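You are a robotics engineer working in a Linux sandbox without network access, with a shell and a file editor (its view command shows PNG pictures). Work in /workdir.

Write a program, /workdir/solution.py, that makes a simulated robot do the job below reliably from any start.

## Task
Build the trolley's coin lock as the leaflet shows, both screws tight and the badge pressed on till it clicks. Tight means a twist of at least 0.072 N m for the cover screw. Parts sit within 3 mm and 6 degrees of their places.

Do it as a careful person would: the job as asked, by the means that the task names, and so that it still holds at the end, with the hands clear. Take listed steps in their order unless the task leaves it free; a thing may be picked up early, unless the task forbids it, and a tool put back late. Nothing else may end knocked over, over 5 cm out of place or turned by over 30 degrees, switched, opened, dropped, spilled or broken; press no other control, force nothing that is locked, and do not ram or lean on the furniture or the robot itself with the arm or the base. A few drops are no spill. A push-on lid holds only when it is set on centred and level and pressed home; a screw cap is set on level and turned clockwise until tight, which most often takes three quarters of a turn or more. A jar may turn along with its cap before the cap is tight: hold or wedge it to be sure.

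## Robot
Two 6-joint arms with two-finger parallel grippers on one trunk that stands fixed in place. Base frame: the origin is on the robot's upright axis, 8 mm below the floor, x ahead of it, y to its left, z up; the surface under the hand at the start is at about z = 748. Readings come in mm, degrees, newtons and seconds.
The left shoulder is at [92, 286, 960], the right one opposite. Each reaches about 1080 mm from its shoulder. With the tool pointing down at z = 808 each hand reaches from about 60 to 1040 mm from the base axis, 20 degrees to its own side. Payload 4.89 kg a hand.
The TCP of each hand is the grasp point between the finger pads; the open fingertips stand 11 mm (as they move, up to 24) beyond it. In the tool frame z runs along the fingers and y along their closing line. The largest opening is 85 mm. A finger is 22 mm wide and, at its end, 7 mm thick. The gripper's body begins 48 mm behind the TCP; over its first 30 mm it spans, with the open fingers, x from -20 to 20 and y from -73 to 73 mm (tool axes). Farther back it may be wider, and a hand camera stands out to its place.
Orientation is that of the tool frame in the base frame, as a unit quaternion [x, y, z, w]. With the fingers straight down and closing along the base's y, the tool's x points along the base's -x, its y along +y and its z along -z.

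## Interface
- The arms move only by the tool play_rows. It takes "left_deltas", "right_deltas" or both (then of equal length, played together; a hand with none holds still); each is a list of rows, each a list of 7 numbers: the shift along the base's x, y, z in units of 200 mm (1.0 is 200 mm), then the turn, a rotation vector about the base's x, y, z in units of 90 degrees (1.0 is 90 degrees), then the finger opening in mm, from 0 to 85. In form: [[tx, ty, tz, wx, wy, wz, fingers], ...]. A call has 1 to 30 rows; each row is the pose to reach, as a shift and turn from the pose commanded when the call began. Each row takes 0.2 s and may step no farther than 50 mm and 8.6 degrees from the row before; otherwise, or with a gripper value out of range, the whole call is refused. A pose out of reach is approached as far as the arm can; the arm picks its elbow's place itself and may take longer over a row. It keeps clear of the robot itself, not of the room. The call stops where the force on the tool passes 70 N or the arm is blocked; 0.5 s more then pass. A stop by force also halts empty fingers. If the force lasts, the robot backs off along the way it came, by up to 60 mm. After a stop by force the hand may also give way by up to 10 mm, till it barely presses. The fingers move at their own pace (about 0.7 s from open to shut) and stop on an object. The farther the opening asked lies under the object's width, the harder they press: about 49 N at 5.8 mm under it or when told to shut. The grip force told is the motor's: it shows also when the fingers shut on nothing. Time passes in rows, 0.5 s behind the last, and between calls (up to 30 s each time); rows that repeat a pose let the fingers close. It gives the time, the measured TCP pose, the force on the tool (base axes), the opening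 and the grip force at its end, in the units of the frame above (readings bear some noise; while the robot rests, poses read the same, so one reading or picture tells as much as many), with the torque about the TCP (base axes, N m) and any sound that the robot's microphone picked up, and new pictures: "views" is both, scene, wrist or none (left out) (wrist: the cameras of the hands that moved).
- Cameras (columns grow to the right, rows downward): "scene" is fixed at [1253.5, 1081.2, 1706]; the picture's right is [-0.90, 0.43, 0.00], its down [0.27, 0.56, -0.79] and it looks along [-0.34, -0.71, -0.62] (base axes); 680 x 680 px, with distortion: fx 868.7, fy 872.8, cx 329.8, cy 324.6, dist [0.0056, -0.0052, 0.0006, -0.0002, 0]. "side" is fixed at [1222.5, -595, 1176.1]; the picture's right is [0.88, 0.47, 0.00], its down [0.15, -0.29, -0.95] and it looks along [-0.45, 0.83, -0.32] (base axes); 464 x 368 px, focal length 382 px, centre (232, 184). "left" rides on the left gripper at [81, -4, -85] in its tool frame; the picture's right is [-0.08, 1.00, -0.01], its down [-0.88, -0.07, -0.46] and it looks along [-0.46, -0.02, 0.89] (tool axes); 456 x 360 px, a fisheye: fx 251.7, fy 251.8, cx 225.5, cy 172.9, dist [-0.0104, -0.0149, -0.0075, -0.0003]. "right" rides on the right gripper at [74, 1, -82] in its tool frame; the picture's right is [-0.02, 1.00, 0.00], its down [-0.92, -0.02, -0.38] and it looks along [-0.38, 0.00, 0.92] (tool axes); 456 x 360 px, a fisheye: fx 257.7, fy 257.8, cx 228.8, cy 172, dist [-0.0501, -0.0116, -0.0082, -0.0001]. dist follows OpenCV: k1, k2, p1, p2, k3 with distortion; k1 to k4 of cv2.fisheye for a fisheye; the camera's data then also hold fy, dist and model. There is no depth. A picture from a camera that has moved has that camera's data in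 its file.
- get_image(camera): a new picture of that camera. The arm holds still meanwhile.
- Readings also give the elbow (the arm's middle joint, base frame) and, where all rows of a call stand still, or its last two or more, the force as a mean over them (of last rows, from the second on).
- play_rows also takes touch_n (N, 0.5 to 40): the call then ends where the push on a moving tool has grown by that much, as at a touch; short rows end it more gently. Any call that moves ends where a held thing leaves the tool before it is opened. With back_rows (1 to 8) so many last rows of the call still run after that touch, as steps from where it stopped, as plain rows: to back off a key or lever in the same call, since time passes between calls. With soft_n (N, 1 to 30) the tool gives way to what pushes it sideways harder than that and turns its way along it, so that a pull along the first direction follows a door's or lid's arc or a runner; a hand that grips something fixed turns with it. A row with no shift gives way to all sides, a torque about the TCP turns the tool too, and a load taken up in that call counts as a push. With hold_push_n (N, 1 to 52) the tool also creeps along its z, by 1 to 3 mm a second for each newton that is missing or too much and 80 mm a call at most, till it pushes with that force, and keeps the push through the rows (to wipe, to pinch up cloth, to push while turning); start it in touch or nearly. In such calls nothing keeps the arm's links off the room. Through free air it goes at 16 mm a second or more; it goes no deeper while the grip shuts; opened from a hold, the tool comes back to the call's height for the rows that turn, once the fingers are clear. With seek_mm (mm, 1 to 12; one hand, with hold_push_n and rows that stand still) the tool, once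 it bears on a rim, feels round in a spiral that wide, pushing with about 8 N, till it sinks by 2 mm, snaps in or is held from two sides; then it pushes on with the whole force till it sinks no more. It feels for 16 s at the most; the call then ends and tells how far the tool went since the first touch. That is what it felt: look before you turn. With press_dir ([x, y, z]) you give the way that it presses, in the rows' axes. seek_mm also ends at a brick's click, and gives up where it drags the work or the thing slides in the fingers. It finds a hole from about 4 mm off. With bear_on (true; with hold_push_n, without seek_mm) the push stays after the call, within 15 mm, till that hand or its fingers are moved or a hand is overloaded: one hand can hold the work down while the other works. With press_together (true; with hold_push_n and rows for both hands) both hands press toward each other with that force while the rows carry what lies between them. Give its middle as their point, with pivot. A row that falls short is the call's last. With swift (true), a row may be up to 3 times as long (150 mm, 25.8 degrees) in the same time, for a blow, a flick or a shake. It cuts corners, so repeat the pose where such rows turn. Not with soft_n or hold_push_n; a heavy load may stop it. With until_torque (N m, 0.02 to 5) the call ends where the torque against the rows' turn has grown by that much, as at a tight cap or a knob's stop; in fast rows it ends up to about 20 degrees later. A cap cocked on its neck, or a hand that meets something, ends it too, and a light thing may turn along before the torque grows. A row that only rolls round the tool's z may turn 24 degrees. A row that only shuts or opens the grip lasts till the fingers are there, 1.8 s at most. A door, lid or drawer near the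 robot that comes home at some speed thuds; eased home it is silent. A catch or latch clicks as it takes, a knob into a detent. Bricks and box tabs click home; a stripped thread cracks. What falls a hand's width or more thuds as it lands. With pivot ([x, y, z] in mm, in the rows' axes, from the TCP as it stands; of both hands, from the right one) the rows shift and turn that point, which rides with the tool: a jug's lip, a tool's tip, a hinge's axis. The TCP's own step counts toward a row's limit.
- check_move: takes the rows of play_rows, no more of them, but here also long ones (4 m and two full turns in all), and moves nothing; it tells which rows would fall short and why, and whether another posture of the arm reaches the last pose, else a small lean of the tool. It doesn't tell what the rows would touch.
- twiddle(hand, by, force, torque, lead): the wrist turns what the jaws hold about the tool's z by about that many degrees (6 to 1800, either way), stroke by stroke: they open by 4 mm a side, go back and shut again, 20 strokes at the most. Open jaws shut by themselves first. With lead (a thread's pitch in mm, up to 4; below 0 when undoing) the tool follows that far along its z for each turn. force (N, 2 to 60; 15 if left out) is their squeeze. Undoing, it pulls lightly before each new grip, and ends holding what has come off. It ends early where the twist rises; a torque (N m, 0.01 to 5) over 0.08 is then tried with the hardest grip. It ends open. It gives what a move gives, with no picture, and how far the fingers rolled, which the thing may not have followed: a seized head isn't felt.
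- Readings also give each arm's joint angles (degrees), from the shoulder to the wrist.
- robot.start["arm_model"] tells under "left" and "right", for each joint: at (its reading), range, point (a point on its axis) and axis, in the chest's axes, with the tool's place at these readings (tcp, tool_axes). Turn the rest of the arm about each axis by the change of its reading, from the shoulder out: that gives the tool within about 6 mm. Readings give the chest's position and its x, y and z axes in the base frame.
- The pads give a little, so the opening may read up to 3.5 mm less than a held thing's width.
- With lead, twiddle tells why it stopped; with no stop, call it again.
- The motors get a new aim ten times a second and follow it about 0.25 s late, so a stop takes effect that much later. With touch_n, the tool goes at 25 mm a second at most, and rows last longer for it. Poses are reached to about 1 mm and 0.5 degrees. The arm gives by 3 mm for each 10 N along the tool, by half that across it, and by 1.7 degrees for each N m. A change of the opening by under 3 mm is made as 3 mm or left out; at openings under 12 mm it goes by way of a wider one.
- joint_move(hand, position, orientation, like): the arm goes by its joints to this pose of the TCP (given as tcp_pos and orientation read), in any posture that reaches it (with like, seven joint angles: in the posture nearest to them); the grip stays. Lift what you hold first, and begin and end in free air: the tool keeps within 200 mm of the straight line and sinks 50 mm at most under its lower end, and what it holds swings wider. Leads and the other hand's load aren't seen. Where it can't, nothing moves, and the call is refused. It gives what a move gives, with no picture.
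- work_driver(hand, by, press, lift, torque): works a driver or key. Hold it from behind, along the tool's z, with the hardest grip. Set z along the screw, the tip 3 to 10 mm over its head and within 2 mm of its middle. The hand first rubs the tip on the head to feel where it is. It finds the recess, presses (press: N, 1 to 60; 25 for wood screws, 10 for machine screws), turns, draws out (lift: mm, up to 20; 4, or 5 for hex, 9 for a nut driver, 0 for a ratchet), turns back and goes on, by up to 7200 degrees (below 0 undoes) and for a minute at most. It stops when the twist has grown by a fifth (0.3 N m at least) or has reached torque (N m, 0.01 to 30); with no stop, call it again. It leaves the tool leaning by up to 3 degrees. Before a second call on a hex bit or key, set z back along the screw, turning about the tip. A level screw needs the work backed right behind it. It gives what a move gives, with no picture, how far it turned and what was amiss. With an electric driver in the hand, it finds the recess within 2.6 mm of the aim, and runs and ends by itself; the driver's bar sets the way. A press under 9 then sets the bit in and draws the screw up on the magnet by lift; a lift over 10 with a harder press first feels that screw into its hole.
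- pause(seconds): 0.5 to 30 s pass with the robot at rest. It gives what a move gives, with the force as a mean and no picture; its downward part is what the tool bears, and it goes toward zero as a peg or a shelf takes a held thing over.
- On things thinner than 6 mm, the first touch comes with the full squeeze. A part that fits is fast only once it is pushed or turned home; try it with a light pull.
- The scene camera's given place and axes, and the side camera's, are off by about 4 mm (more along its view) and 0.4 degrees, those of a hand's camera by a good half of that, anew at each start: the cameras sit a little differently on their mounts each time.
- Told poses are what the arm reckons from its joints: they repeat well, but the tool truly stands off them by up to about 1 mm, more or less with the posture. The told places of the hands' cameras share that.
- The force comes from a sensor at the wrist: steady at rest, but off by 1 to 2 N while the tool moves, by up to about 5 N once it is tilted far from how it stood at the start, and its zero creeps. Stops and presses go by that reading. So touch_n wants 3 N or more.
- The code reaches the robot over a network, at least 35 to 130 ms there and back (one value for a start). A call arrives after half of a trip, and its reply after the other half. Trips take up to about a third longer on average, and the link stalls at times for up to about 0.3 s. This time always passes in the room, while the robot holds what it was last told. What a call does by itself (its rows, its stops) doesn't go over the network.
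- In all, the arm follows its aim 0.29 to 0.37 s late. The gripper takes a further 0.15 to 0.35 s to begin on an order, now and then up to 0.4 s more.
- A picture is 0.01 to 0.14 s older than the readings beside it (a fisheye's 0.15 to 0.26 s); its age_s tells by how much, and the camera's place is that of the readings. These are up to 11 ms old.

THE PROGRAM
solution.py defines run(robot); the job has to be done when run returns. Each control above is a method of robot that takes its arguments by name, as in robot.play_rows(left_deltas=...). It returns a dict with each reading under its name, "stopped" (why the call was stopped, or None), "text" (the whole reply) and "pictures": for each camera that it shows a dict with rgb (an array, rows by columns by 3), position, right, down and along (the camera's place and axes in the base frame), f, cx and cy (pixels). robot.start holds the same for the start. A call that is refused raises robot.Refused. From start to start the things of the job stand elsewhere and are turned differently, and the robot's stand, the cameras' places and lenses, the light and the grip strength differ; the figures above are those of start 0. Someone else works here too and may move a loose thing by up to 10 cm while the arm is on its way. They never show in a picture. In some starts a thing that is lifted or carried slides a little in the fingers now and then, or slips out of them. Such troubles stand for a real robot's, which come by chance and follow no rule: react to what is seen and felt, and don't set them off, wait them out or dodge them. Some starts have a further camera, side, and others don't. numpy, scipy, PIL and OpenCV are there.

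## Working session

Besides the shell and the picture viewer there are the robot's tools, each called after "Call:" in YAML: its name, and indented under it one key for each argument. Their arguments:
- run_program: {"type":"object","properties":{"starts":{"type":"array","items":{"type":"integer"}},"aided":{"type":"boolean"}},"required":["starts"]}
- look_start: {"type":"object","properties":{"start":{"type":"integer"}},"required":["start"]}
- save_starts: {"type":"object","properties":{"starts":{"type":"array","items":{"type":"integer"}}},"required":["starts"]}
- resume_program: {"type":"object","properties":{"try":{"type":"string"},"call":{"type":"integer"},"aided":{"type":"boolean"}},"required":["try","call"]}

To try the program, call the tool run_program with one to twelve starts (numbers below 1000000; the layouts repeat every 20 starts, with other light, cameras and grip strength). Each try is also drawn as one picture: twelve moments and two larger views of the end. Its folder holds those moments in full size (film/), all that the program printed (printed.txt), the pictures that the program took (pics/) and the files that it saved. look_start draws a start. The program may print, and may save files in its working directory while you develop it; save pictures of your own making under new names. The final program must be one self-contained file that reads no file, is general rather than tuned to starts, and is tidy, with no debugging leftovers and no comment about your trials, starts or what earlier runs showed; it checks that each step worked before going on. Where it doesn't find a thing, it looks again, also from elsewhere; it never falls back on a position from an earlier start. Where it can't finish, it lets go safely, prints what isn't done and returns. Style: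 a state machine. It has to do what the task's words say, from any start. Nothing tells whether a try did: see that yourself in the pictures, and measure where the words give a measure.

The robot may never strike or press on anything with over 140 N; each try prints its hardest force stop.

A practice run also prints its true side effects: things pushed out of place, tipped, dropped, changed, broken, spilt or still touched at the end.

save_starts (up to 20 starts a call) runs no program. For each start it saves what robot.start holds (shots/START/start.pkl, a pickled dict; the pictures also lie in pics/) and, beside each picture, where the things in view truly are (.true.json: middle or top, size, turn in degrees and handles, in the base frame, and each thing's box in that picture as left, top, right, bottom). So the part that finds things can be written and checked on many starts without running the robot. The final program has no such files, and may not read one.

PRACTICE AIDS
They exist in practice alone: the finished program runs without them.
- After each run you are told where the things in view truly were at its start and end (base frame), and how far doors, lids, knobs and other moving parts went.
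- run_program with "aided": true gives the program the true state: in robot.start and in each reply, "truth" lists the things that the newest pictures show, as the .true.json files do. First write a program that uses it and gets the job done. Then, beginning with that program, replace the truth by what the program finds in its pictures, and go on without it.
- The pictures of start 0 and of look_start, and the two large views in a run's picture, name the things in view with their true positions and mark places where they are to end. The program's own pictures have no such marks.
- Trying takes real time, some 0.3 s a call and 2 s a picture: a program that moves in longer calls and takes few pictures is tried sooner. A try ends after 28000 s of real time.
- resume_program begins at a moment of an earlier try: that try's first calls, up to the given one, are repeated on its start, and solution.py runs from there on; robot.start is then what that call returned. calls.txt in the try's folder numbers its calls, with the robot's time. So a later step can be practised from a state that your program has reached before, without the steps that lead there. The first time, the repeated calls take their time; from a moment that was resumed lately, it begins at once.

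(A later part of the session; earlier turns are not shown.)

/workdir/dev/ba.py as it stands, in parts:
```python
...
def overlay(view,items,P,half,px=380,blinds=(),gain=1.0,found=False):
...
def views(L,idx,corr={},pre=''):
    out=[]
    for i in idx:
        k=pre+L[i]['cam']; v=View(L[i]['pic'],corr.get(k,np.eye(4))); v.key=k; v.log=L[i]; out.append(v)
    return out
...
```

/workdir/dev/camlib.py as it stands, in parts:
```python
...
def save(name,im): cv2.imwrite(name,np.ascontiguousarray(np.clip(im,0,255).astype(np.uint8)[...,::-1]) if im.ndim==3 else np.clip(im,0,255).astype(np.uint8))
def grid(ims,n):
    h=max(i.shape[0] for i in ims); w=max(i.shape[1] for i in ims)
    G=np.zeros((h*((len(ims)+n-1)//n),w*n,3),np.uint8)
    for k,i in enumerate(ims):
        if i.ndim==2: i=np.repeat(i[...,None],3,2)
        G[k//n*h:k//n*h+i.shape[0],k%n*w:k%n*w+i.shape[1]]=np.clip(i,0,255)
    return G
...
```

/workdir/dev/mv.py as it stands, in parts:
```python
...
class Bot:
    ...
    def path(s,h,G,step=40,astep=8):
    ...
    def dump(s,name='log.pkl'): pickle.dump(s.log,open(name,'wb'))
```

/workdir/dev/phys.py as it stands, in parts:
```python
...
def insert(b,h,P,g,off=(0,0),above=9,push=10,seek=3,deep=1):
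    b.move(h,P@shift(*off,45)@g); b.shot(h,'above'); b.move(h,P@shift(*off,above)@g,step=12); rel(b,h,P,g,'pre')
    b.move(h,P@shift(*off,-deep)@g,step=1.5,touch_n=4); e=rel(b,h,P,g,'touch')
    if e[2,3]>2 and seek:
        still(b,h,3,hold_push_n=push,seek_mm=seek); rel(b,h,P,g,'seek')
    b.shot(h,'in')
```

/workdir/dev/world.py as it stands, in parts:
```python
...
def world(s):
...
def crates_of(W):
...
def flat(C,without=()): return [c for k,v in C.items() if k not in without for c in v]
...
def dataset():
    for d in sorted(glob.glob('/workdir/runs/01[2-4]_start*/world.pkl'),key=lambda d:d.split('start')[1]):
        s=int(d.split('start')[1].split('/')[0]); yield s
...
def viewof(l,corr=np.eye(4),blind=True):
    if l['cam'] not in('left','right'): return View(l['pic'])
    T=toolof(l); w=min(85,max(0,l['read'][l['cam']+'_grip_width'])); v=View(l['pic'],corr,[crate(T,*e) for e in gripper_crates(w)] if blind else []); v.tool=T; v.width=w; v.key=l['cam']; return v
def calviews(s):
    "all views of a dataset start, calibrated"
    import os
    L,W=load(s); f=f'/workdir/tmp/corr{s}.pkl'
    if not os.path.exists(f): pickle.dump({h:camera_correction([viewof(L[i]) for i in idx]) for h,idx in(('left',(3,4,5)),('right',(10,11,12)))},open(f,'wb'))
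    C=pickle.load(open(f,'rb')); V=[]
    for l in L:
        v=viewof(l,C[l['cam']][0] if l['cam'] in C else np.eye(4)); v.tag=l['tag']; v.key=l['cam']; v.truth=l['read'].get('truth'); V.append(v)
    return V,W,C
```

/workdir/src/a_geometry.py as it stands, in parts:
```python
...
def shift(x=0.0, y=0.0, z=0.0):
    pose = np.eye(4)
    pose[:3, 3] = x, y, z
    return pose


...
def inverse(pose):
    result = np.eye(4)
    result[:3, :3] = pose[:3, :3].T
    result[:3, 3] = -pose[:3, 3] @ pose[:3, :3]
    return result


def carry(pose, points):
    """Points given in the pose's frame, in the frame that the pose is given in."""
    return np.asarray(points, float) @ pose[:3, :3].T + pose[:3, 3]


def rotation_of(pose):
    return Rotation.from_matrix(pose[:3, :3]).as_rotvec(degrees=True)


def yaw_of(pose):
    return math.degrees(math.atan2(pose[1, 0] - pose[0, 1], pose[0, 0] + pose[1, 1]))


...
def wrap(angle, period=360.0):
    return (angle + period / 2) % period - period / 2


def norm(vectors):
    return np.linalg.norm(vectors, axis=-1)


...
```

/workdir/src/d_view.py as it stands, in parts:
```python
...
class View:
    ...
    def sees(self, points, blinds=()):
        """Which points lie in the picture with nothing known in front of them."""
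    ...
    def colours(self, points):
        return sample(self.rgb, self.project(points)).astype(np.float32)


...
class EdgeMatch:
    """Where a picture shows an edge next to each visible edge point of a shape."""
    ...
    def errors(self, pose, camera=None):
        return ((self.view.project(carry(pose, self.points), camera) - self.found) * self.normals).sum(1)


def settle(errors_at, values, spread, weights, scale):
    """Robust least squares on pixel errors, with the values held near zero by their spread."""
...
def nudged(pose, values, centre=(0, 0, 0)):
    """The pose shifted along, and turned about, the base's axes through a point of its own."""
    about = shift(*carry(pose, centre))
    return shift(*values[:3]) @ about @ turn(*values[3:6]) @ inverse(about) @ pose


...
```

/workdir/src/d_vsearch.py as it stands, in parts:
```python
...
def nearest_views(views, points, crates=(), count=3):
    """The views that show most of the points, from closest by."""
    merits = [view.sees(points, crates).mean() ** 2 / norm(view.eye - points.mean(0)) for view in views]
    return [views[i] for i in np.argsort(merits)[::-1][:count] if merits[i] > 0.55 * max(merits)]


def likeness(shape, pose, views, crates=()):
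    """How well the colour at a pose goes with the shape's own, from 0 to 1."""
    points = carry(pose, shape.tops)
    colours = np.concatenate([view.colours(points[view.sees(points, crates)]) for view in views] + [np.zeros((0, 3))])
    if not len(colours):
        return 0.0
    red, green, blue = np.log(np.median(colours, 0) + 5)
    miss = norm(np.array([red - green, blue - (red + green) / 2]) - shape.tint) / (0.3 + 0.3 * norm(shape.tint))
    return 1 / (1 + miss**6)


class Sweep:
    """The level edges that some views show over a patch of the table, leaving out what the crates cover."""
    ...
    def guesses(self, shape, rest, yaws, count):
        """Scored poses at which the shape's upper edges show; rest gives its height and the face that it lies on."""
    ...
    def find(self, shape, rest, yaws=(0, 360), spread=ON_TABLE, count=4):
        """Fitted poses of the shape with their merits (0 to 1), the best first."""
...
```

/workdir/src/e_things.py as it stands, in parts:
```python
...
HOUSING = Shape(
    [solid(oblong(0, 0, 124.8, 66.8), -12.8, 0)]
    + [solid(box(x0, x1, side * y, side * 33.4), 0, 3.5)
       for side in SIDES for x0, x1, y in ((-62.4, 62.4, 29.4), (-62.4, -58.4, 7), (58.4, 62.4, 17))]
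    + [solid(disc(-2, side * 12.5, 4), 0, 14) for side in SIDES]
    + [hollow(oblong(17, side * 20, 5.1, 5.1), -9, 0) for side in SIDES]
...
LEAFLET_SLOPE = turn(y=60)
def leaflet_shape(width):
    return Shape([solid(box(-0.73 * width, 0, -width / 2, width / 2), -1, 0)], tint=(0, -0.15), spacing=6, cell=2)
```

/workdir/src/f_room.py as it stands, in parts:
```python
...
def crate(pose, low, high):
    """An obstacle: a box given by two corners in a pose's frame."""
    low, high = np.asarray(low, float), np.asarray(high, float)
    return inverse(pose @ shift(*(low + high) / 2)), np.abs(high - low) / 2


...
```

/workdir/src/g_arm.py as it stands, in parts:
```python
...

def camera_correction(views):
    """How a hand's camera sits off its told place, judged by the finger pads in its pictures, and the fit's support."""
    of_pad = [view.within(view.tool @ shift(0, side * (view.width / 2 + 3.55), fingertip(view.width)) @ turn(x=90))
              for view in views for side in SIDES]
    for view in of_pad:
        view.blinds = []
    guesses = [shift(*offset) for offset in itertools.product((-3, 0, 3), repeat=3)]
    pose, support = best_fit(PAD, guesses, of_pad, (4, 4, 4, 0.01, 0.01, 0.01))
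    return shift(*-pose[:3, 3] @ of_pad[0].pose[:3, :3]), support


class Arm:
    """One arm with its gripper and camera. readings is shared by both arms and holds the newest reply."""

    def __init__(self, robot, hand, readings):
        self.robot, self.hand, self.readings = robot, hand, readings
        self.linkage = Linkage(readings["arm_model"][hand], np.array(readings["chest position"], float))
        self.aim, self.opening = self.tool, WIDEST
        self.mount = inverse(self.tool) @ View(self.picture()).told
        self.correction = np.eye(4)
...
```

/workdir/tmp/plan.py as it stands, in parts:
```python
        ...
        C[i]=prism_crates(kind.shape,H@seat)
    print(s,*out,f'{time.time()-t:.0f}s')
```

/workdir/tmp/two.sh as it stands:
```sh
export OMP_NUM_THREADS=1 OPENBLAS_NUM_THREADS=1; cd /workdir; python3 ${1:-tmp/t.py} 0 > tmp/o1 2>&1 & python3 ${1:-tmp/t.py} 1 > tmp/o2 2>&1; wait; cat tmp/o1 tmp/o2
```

View /workdir/tmp/a.png

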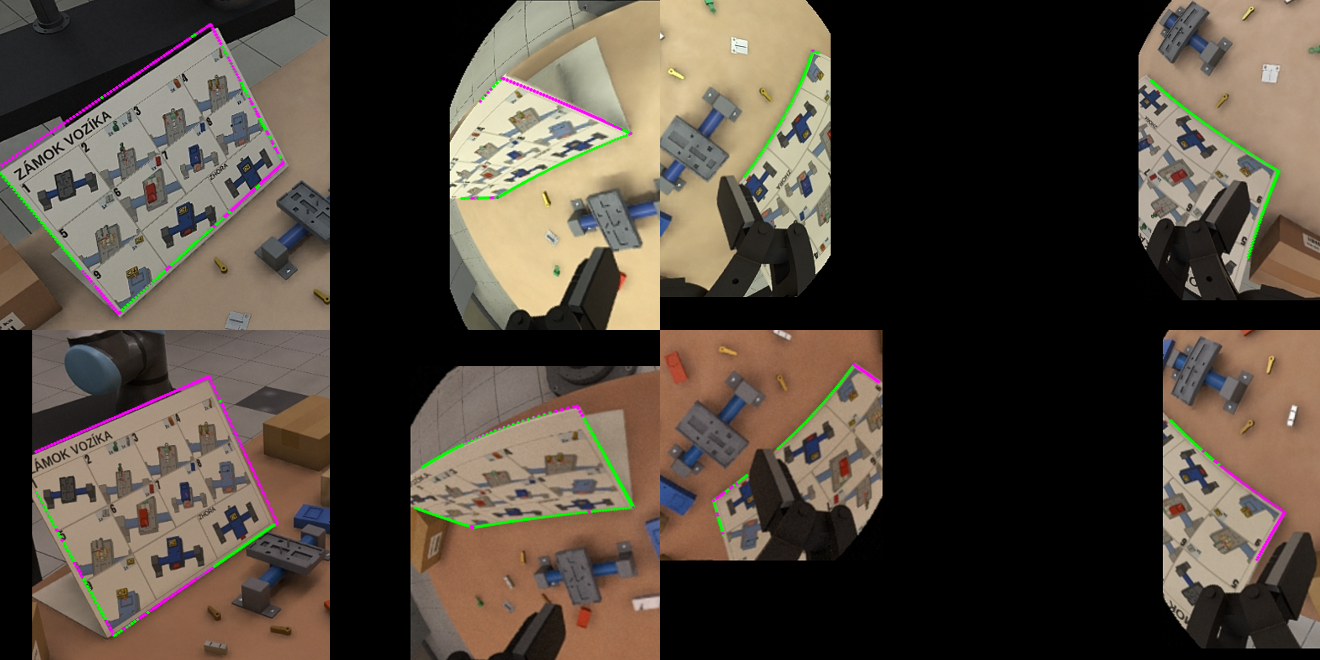

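```bash
cd /workdir && python3 - <<'E'
p='src/g_arm.py'; s=open(p).read()
s=s.replace('''def camera_correction(views):
    """How a hand's camera sits off its told place, judged by the finger pads in its pictures, and the fit's support."""''','''def camera_shift(views):
    """How far a hand's camera sits off its told place, judged by the finger pads, and the support for that."""''')
s=s.replace('''class Arm:''','''def camera_turn(shape, guess, views):
    """How a hand's camera has to be turned about its TCP for all its views to agree on a thing's pose."""
    pivot, values = (inverse(views[0].pose) @ views[0].tool)[:3, 3], np.zeros(9)

    def turn_at(trial):
        return nudged(np.eye(4), [0, 0, 0, *trial[6:]], pivot)

    def seen_at(view, trial):
        return view.pose @ inverse(view.pose @ turn_at(trial)) @ nudged(guess, trial)

    def errors_at(trial):
        return np.concatenate([match.errors(seen_at(match.view, trial)) for match in matches])

    for reach in (4, 3, 2, 1.5, 1.5):
        matches = [EdgeMatch(view, shape, seen_at(view, values), reach) for view in views]
        weights = np.concatenate([match.share * match.strength for match in matches])
        values = settle(errors_at, values, np.array([4, 4, 4, 0.01, 0.01, 2, 0.1, 0.1, 0.1]), weights, 0.7 * reach)
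    return turn_at(values)


class Arm:''')
open(p,'w').write(s)
p='dev/world.py'; s=open(p).read()
s=s.replace('''    if not os.path.exists(f): pickle.dump({h:camera_correction([viewof(L[i]) for i in idx]) for h,idx in(('left',(3,4,5)),('right',(10,11,12)))},open(f,'wb'))''','''    if not os.path.exists(f):
        C={}
        for h,k in(('left',3),('right',10)):
            c,su=camera_shift([viewof(l) for l in L[k:k+3]]); C[h]=(c@camera_turn(HOUSING,shift(1,1,-3)@W['housing'],[viewof(l,c) for l in L[k:k+7]]),su)
        pickle.dump(C,open(f,'wb'))''')
open(p,'w').write(s)
p='src/e_things.py'; s=open(p).read().replace('-0.73 * width','-0.707 * width'); open(p,'w').write(s)
E
rm tmp/corr*.pkl
cat > tmp/t.py <<'E'
import sys,copy; sys.path.insert(0,'/workdir/dev')
from world import *
def err(T,G): e=inverse(G)@T; return f'{e[0,3]:.1f},{e[1,3]:.1f},{e[2,3]:.1f},{yaw_of(e):.1f}'
ims=[]
for s in list(dataset())[int(sys.argv[1])::2]:
    V,W,C=calviews(s); vs=V[3:17]; t=time.time(); sp=(3,3,3,.01,.01,3)
    Hc,_=fit(HOUSING,W['housing'],V[17:22],sp); Hl,_=fit(HOUSING,Hc,V[3:10],sp); Hr,_=fit(HOUSING,Hc,V[10:17],sp); z=Hl[2,3]-60
    sc=np.std([fit(HOUSING,Hc,[v],sp)[0][:3,3] for v in V[17:22] if v.tag=='housing'],0)
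    sw=Sweep(vs,W['housing'][:2,3]-[200,60],(260,450),4)
    f=sorted([(*fit(sh,r[0],vs,(6,6,.5,.01,.01,3)),w) for w in range(360,490,8) for sh in [leaflet_shape(w)] for r in sw.guesses(sh,shift(z=z+4)@LEAFLET_SLOPE,(-35,35),1)],key=lambda r:-r[1])
    print(s,rotation_of(C['left'][0]),err(Hl,Hc),err(Hr,Hc),sc,'|',err(f[0][0]@inverse(LEAFLET_SLOPE),W['leaflet'][0]),f[0][2]-W['leaflet'][1],[(round(float(r[1]),2),r[2]) for r in f[:2]],flush=True)
E
sh tmp/two.sh
```

```text
40 [-0.01  0.24  0.04] 0.1,-0.3,-0.4,0.0 -0.0,0.3,-0.7,-0.0 [0.1  0.14 0.11] | 3.7,1.3,5.1,-0.3 4.0 [(0.78, 440), (0.77, 432)]
42 [-0.08  0.14  0.13] -0.0,-0.0,-1.0,-0.1 -0.4,0.2,-1.5,-0.1 [0.06 0.09 0.13] | 3.3,1.6,4.5,0.2 4.0 [(0.76, 440), (0.74, 432)]
44 [ 0.18  0.13 -0.11] -0.1,-0.1,-0.6,0.2 -0.4,0.8,-2.4,0.1 [0.15 0.05 0.2 ] | 3.6,1.0,3.9,-0.1 -2.0 [(0.71, 400), (0.71, 408)]
46 [-0.14  0.14  0.24] 0.2,-0.2,-2.0,0.1 -1.2,0.6,-0.5,0.0 [0.13 0.11 0.12] | 4.0,3.8,3.9,0.1 -7.0 [(0.76, 400), (0.72, 416)]
48 [-0.    0.28 -0.14] 0.3,-0.2,-0.0,0.1 -0.3,0.6,-1.1,0.1 [0.31 0.21 0.11] | 4.9,44.0,5.3,0.4 86.0 [(0.67, 488), (0.52, 360)]
50 [ 0.03 -0.02 -0.11] 0.7,-0.1,-1.2,0.0 -0.2,0.3,-0.9,0.0 [0.11 0.29 0.17] | 4.3,8.6,4.3,0.2 -16.0 [(0.72, 408), (0.69, 400)]
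52 [ 0.11 -0.03  0.14] 0.0,-0.5,-0.5,-0.1 0.2,0.1,-2.0,0.0 [0.04 0.12 0.04] | 4.2,-0.3,5.1,-0.0 -22.0 [(0.72, 432), (0.72, 448)]
54 [ 0.04  0.12 -0.03] 0.0,-0.2,-0.6,-0.0 -0.3,0.1,-1.2,-0.1 [0.21 0.17 0.11] | 3.5,1.9,4.1,0.4 3.0 [(0.7, 432), (0.65, 424)]
56 [-0.14  0.04 -0.21] 0.4,-0.7,-0.2,0.0 1.5,-0.0,-0.8,0.0 [0.25 0.33 0.06] | 4.7,-3.5,3.1,0.5 9.0 [(0.75, 400), (0.65, 360)]
58 [-0.01 -0.12  0.02] 0.8,-0.2,-1.0,0.1 -0.2,0.4,-1.2,-0.0 [0.04 0.08 0.15] | 4.7,-4.9,5.0,0.3 -11.0 [(0.76, 408), (0.74, 424)]
41 [-0.2   0.2   0.02] 0.1,-0.4,-0.2,-0.1 0.6,0.1,-1.8,-0.1 [0.25 0.24 0.14] | 4.5,-1.3,4.5,-0.2 0.0 [(0.82, 440), (0.77, 432)]
43 [ 0.06  0.23 -0.02] 0.1,-0.3,-1.3,0.1 -0.0,1.4,-0.9,0.1 [0.08 0.1  0.09] | 3.9,0.6,4.4,0.1 -1.0 [(0.81, 432), (0.71, 448)]
45 [-0.19  0.13 -0.11] 0.0,-0.0,-0.5,-0.0 -0.5,0.1,-2.0,0.1 [0.21 0.25 0.14] | 3.0,-8.2,3.9,-0.5 -30.0 [(0.69, 400), (0.68, 392)]
47 [-0.17  0.23 -0.15] -0.3,-0.6,-1.0,-0.0 -0.4,0.0,-0.1,-0.1 [0.28 0.16 0.18] | 3.9,5.5,4.5,-0.5 -12.0 [(0.8, 416), (0.77, 360)]
49 [-0.08  0.18  0.22] 0.1,0.3,-0.9,0.1 -0.5,0.2,-0.9,-0.1 [0.12 0.09 0.04] | 4.2,-0.4,5.3,-0.5 1.0 [(0.88, 440), (0.84, 432)]
51 [-0.14  0.17 -0.01] 0.3,-0.7,-0.5,0.2 0.7,1.2,-1.2,0.1 [0.29 0.23 0.14] | 4.6,6.0,3.6,-0.1 13.0 [(0.74, 424), (0.73, 416)]
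53 [-0.04  0.11 -0.01] -0.3,-0.1,-0.4,0.1 -0.2,0.7,-1.6,0.1 [0.18 0.1  0.07] | 3.3,-5.6,4.8,-0.5 -12.0 [(0.73, 384), (0.72, 400)]
55 [-0.28  0.04  0.18] 0.2,-0.8,-1.2,0.1 0.2,0.6,-0.2,-0.1 [0.22 0.22 0.36] | 4.4,-0.5,3.8,0.2 2.0 [(0.78, 456), (0.76, 440)]
57 [-0.25  0.17  0.06] -0.4,-0.7,-1.2,-0.1 -1.8,0.1,-1.9,0.2 [0.32 0.19 0.15] | 3.1,-2.0,4.7,-0.2 3.0 [(0.78, 440), (0.73, 400)]
59 [-0.06  0.16  0.01] 0.8,-0.1,-0.0,0.0 0.0,0.4,-1.3,0.2 [0.21 0.32 0.14] | 4.7,4.9,4.2,0.4 -9.0 [(0.74, 432), (0.7, 448)]
```

```bash
cd /workdir && cat > tmp/t.py <<'E'
import sys,copy; sys.path.insert(0,'/workdir/dev')
from world import *
def err(T,G): e=inverse(G)@T; return f'{e[0,3]:.1f},{e[1,3]:.1f},{e[2,3]:.1f},{yaw_of(e):.1f}'
def tones(c):
    return np.log(c+5.)@np.array([[1,-1,0],[-.5,-.5,1],[1/3,1/3,1/3]]).T
ims=[]
for s in list(dataset())[int(sys.argv[1])::2]:
    V,W,C=calviews(s); vs=V[3:17]; z=W['z']
    sw=Sweep(vs,W['housing'][:2,3]-[200,60],(260,450),4); sh=leaflet_shape(420)
    f=sw.find(sh,shift(z=z+4)@LEAFLET_SLOPE,(-35,35),(6,.1,.5,.01,.01,3)); T=f[0][0]
    ys=np.arange(-400,400,2.); P=carry(T,np.stack(np.meshgrid(np.arange(-250,0,4.),ys,[0],indexing='ij'),-1)[:,:,0]); tot=np.zeros(P.shape[:2]); cnt=tot+1e-3
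    for v in vs:
        ok=v.sees(P); c=tones(v.colours(P)); mid=ok&(np.abs(ys)<130)
        if mid.sum()<500: continue
        d=norm((c-np.median(c[mid],0))/[.06,.08,.3]); tot+=ok*(d<1); cnt+=ok
    prof=tot.sum(0)/cnt.sum(0); cs=np.cumsum(prof-.3); b=np.argmax(cs-np.minimum.accumulate(cs)); a=np.argmin(cs[:b])
    w=ys[b]-ys[a]; T2=T@shift(y=(ys[a]+ys[b])/2+1)
    print(s,err(T@inverse(LEAFLET_SLOPE),W['leaflet'][0]),np.array([r[1] for r in f]),err(T2@inverse(LEAFLET_SLOPE),W['leaflet'][0]),w-W['leaflet'][1],flush=True); ims.append(255*tot/cnt)
save(f'tmp/a{sys.argv[1]}.png',grid(ims,3))
E
sh tmp/two.sh
```

```text
40 3.4,-66.6,4.1,-0.4 [0.49 0.48 0.27 0.18] 3.8,0.4,4.1,-0.4 4.0
42 -5.1,-7.8,3.6,2.4 [0.45 0.4  0.35 0.3 ] -5.8,8.2,3.6,2.4 14.0
44 3.3,13.6,4.2,0.2 [0.44 0.44 0.37 0.35] 3.3,1.6,4.2,0.2 0.0
46 3.8,13.4,3.2,0.2 [0.64 0.46 0.38 0.38] 3.8,2.4,3.2,0.2 5.0
48 6.8,77.7,-0.9,0.3 [0.42 0.42 0.42 0.33] 7.3,2.7,-0.9,0.3 6.0
50 3.2,3.8,2.6,-0.1 [0.61 0.4  0.32 0.31] 3.2,0.8,2.6,-0.1 4.0
52 4.5,1.7,5.3,0.0 [0.6  0.58 0.54 0.52] 4.5,4.7,5.3,0.0 10.0
54 0.3,15.4,2.6,1.8 [0.4  0.39 0.37 0.33] 0.5,6.4,2.6,1.8 3.0
56 4.9,21.2,3.6,2.8 [0.39 0.35 0.35 0.33] 5.3,13.3,3.6,2.8 19.0
58 4.4,-1.9,2.6,0.3 [0.65 0.53 0.5  0.33] 4.4,1.1,2.6,0.3 5.0
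41 4.3,-24.7,4.5,-0.3 [0.44 0.43 0.4  0.37] 4.4,1.3,4.5,-0.3 2.0
43 3.7,-0.6,3.0,-0.1 [0.7  0.52 0.51 0.47] 3.7,2.4,3.0,-0.1 3.0
45 -11.9,4.7,4.4,-5.1 [0.34 0.27 0.26 0.23] -13.2,-10.2,4.4,-5.1 22.0
47 4.3,14.9,4.7,-0.3 [0.56 0.47 0.44 0.4 ] 4.2,-0.1,4.7,-0.3 4.0
49 2.6,-4.8,4.3,0.8 [0.55 0.51 0.42 0.2 ] 2.5,1.2,4.3,0.8 7.0
51 5.1,26.4,3.6,-0.2 [0.56 0.51 0.5  0.43] 5.0,3.4,3.6,-0.2 9.0
53 2.8,-9.2,2.2,-0.2 [0.61 0.55 0.46 0.43] 2.9,0.8,2.2,-0.2 2.0
55 4.8,-5.0,3.6,0.3 [0.65 0.6  0.54 0.45] 4.7,2.0,3.6,0.3 2.0
57 2.5,5.5,2.8,-0.9 [0.53 0.42 0.41 0.38] 2.4,-3.5,2.8,-0.9 3.0
59 4.6,1.2,4.2,0.1 [0.64 0.42 0.41 0.35] 4.6,3.2,4.2,0.1 9.0
```

View /workdir/tmp/a0.png

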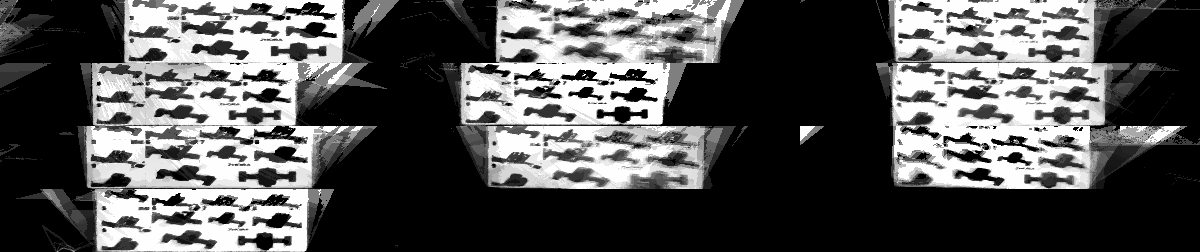

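```bash
cd /workdir && python3 - <<'E'
p='src/d_vsearch.py'; s=open(p).read()
s=s.replace('''def likeness(''','''def tones(colours):
    """Colours as their tint and their brightness, all logarithmic."""
    return np.log(colours + 5.0) @ np.array([[1, -1, 0], [-1 / 2, -1 / 2, 1], [1 / 3, 1 / 3, 1 / 3]]).T


def likeness(''')
s=s.replace('''    red, green, blue = np.log(np.median(colours, 0) + 5)
    miss = norm(np.array([red - green, blue - (red + green) / 2]) - shape.tint) / (0.3 + 0.3 * norm(shape.tint))''','''    miss = norm(tones(np.median(colours, 0))[:2] - shape.tint) / (0.3 + 0.3 * norm(shape.tint))''')
open(p,'w').write(s)
E
cat > tmp/t.py <<'E'
import sys,copy; sys.path.insert(0,'/workdir/dev')
from world import *
ims=[]
for s in list(dataset())[int(sys.argv[1])::2]:
    V,W,C=calviews(s); vs=V[3:17]; H,_=fit(HOUSING,W['housing'],vs,(3,3,3,.01,.01,3)); z=H[2,3]-60; t=time.time()
    CR=crates_of(W); cr=flat({k:CR[k] for k in('leaflet','block','driver','rig','strip')})
    sw=Sweep(vs,H[:2,3]+[50,50],(300,480),1.5,cr); o=[s]
    for kind in(LOCK_COVER,COIN_DRAWER,COIN_BADGE,GUIDE_PLATE,CHAIN_ANCHOR,LOCKING_SLIDE,LOCK_PAWL,LOCK_PAWL):
        sh=kind.shape; f=sw.find(sh,shift(z=z)); G=[T for n,_,T in W['parts'] if n==kind.name]
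        near=lambda T:min(norm(carry(T,sh.middle)-carry(g,sh.middle)) for g in G)
        ok=lambda T:any(norm(carry(T,sh.middle)-carry(g,sh.middle))<4 and abs(wrap(yaw_of(T)-yaw_of(g),360/len(kind.turns)))<8 for g in G)
        if not f: o.append('NONE'); continue
        o.append(('' if ok(f[0][0]) else '!' if near(f[0][0])>12 else '~')+f"{100*f[0][1]:.0f}/{100*max([m for T,m in f if near(T)>12],default=0):.0f}")
        cr.append(crate(f[0][0],sh.low-1,sh.high+1))
    print(*o,f'{time.time()-t:.0f}s',flush=True)
E
sh tmp/two.sh
```

```text
40 91/52 74/36 67/0 89/34 73/48 69/60 82/30 32/30 12s
42 88/51 71/33 65/27 88/8 61/8 77/50 65/8 62/27 12s
44 88/53 58/33 62/10 78/30 53/0 60/47 71/0 65/12 12s
46 92/52 ~63/41 74/28 90/76 65/0 77/53 83/34 82/34 12s
48 88/53 70/33 79/0 85/36 71/15 72/39 78/29 74/29 12s
50 87/53 65/25 68/8 83/31 59/15 65/38 80/0 78/0 12s
52 91/53 69/29 72/28 88/7 42/9 70/45 87/0 82/29 11s
54 89/49 66/39 58/8 85/38 61/15 66/48 86/0 65/0 12s
56 85/49 74/31 49/0 87/27 61/9 76/51 45/32 !32/32 11s
58 87/50 67/25 70/20 83/59 67/10 66/34 80/0 74/0 11s
41 88/51 65/43 64/0 88/31 65/18 75/47 70/28 64/28 12s
43 87/49 63/28 70/27 84/55 68/16 70/46 82/17 75/17 12s
45 87/45 70/33 71/15 87/26 61/14 76/48 88/0 74/6 11s
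47 88/52 65/41 67/22 84/40 62/0 77/51 78/18 68/18 12s
49 85/42 59/26 64/0 77/0 61/9 65/37 67/0 67/25 11s
51 85/49 69/29 78/0 86/65 64/13 62/45 73/0 52/0 12s
53 90/50 65/30 46/0 81/37 59/8 71/47 84/0 76/30 12s
55 82/46 70/35 74/0 88/29 73/0 75/49 70/0 63/0 11s
57 84/47 77/26 48/26 87/51 59/11 73/26 82/0 81/0 11s
59 91/57 71/28 66/16 81/35 66/12 74/43 85/15 65/15 11s
```

```bash
cd /workdir && cat > tmp/t2.py <<'E'
import sys,copy; sys.path.insert(0,'/workdir/dev')
from world import *
ims=[]
for s in (40,56):
    V,W,C=calviews(s); vs=V[3:17]; H,_=fit(HOUSING,W['housing'],vs,(3,3,3,.01,.01,3)); z=H[2,3]-60
    CR=crates_of(W); cr=flat({k:CR[k] for k in('leaflet','block','driver','rig','strip')})
    for n,sh,T in W['parts']:
        if n=='pawl':
            nv=nearest_views(vs,carry(T,sh.tops),cr); T,su=fit(sh,T,nv,ON_TABLE,blinds=cr); print(s,su,likeness(sh,T,nv,cr),[tones(np.median(v.colours(carry(T,sh.tops)),0)) for v in nv])
            ims+=[overlay(v,[(sh,T)],carry(T,sh.middle),45,px=220) for v in (nv*3)[:3]]
save('tmp/a.png',grid(ims,6))
E
python3 tmp/t2.py
```

```text
40 0.879929877622862 0.365200975825602 [array([-0.02, -0.53,  5.38]), array([ 0.03, -0.45,  5.2 ]), array([-0.02, -0.55,  5.37])]
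40 0.8151636900721626 0.9919508729206303 [array([ 0.12, -1.03,  4.86]), array([ 0.19, -0.79,  4.72]), array([ 0.03, -0.42,  5.28])]
56 0.8169295118846616 0.542894451851641 [array([ 0.1 , -0.61,  5.2 ]), array([ 0.08, -0.51,  5.28]), array([ 0.25, -0.82,  4.92])]
56 0.8309900203489067 0.2967113311502881 [array([ 0.07, -0.48,  5.29]), array([ 0.07, -0.46,  5.26]), array([ 0.24, -0.84,  4.95])]
```

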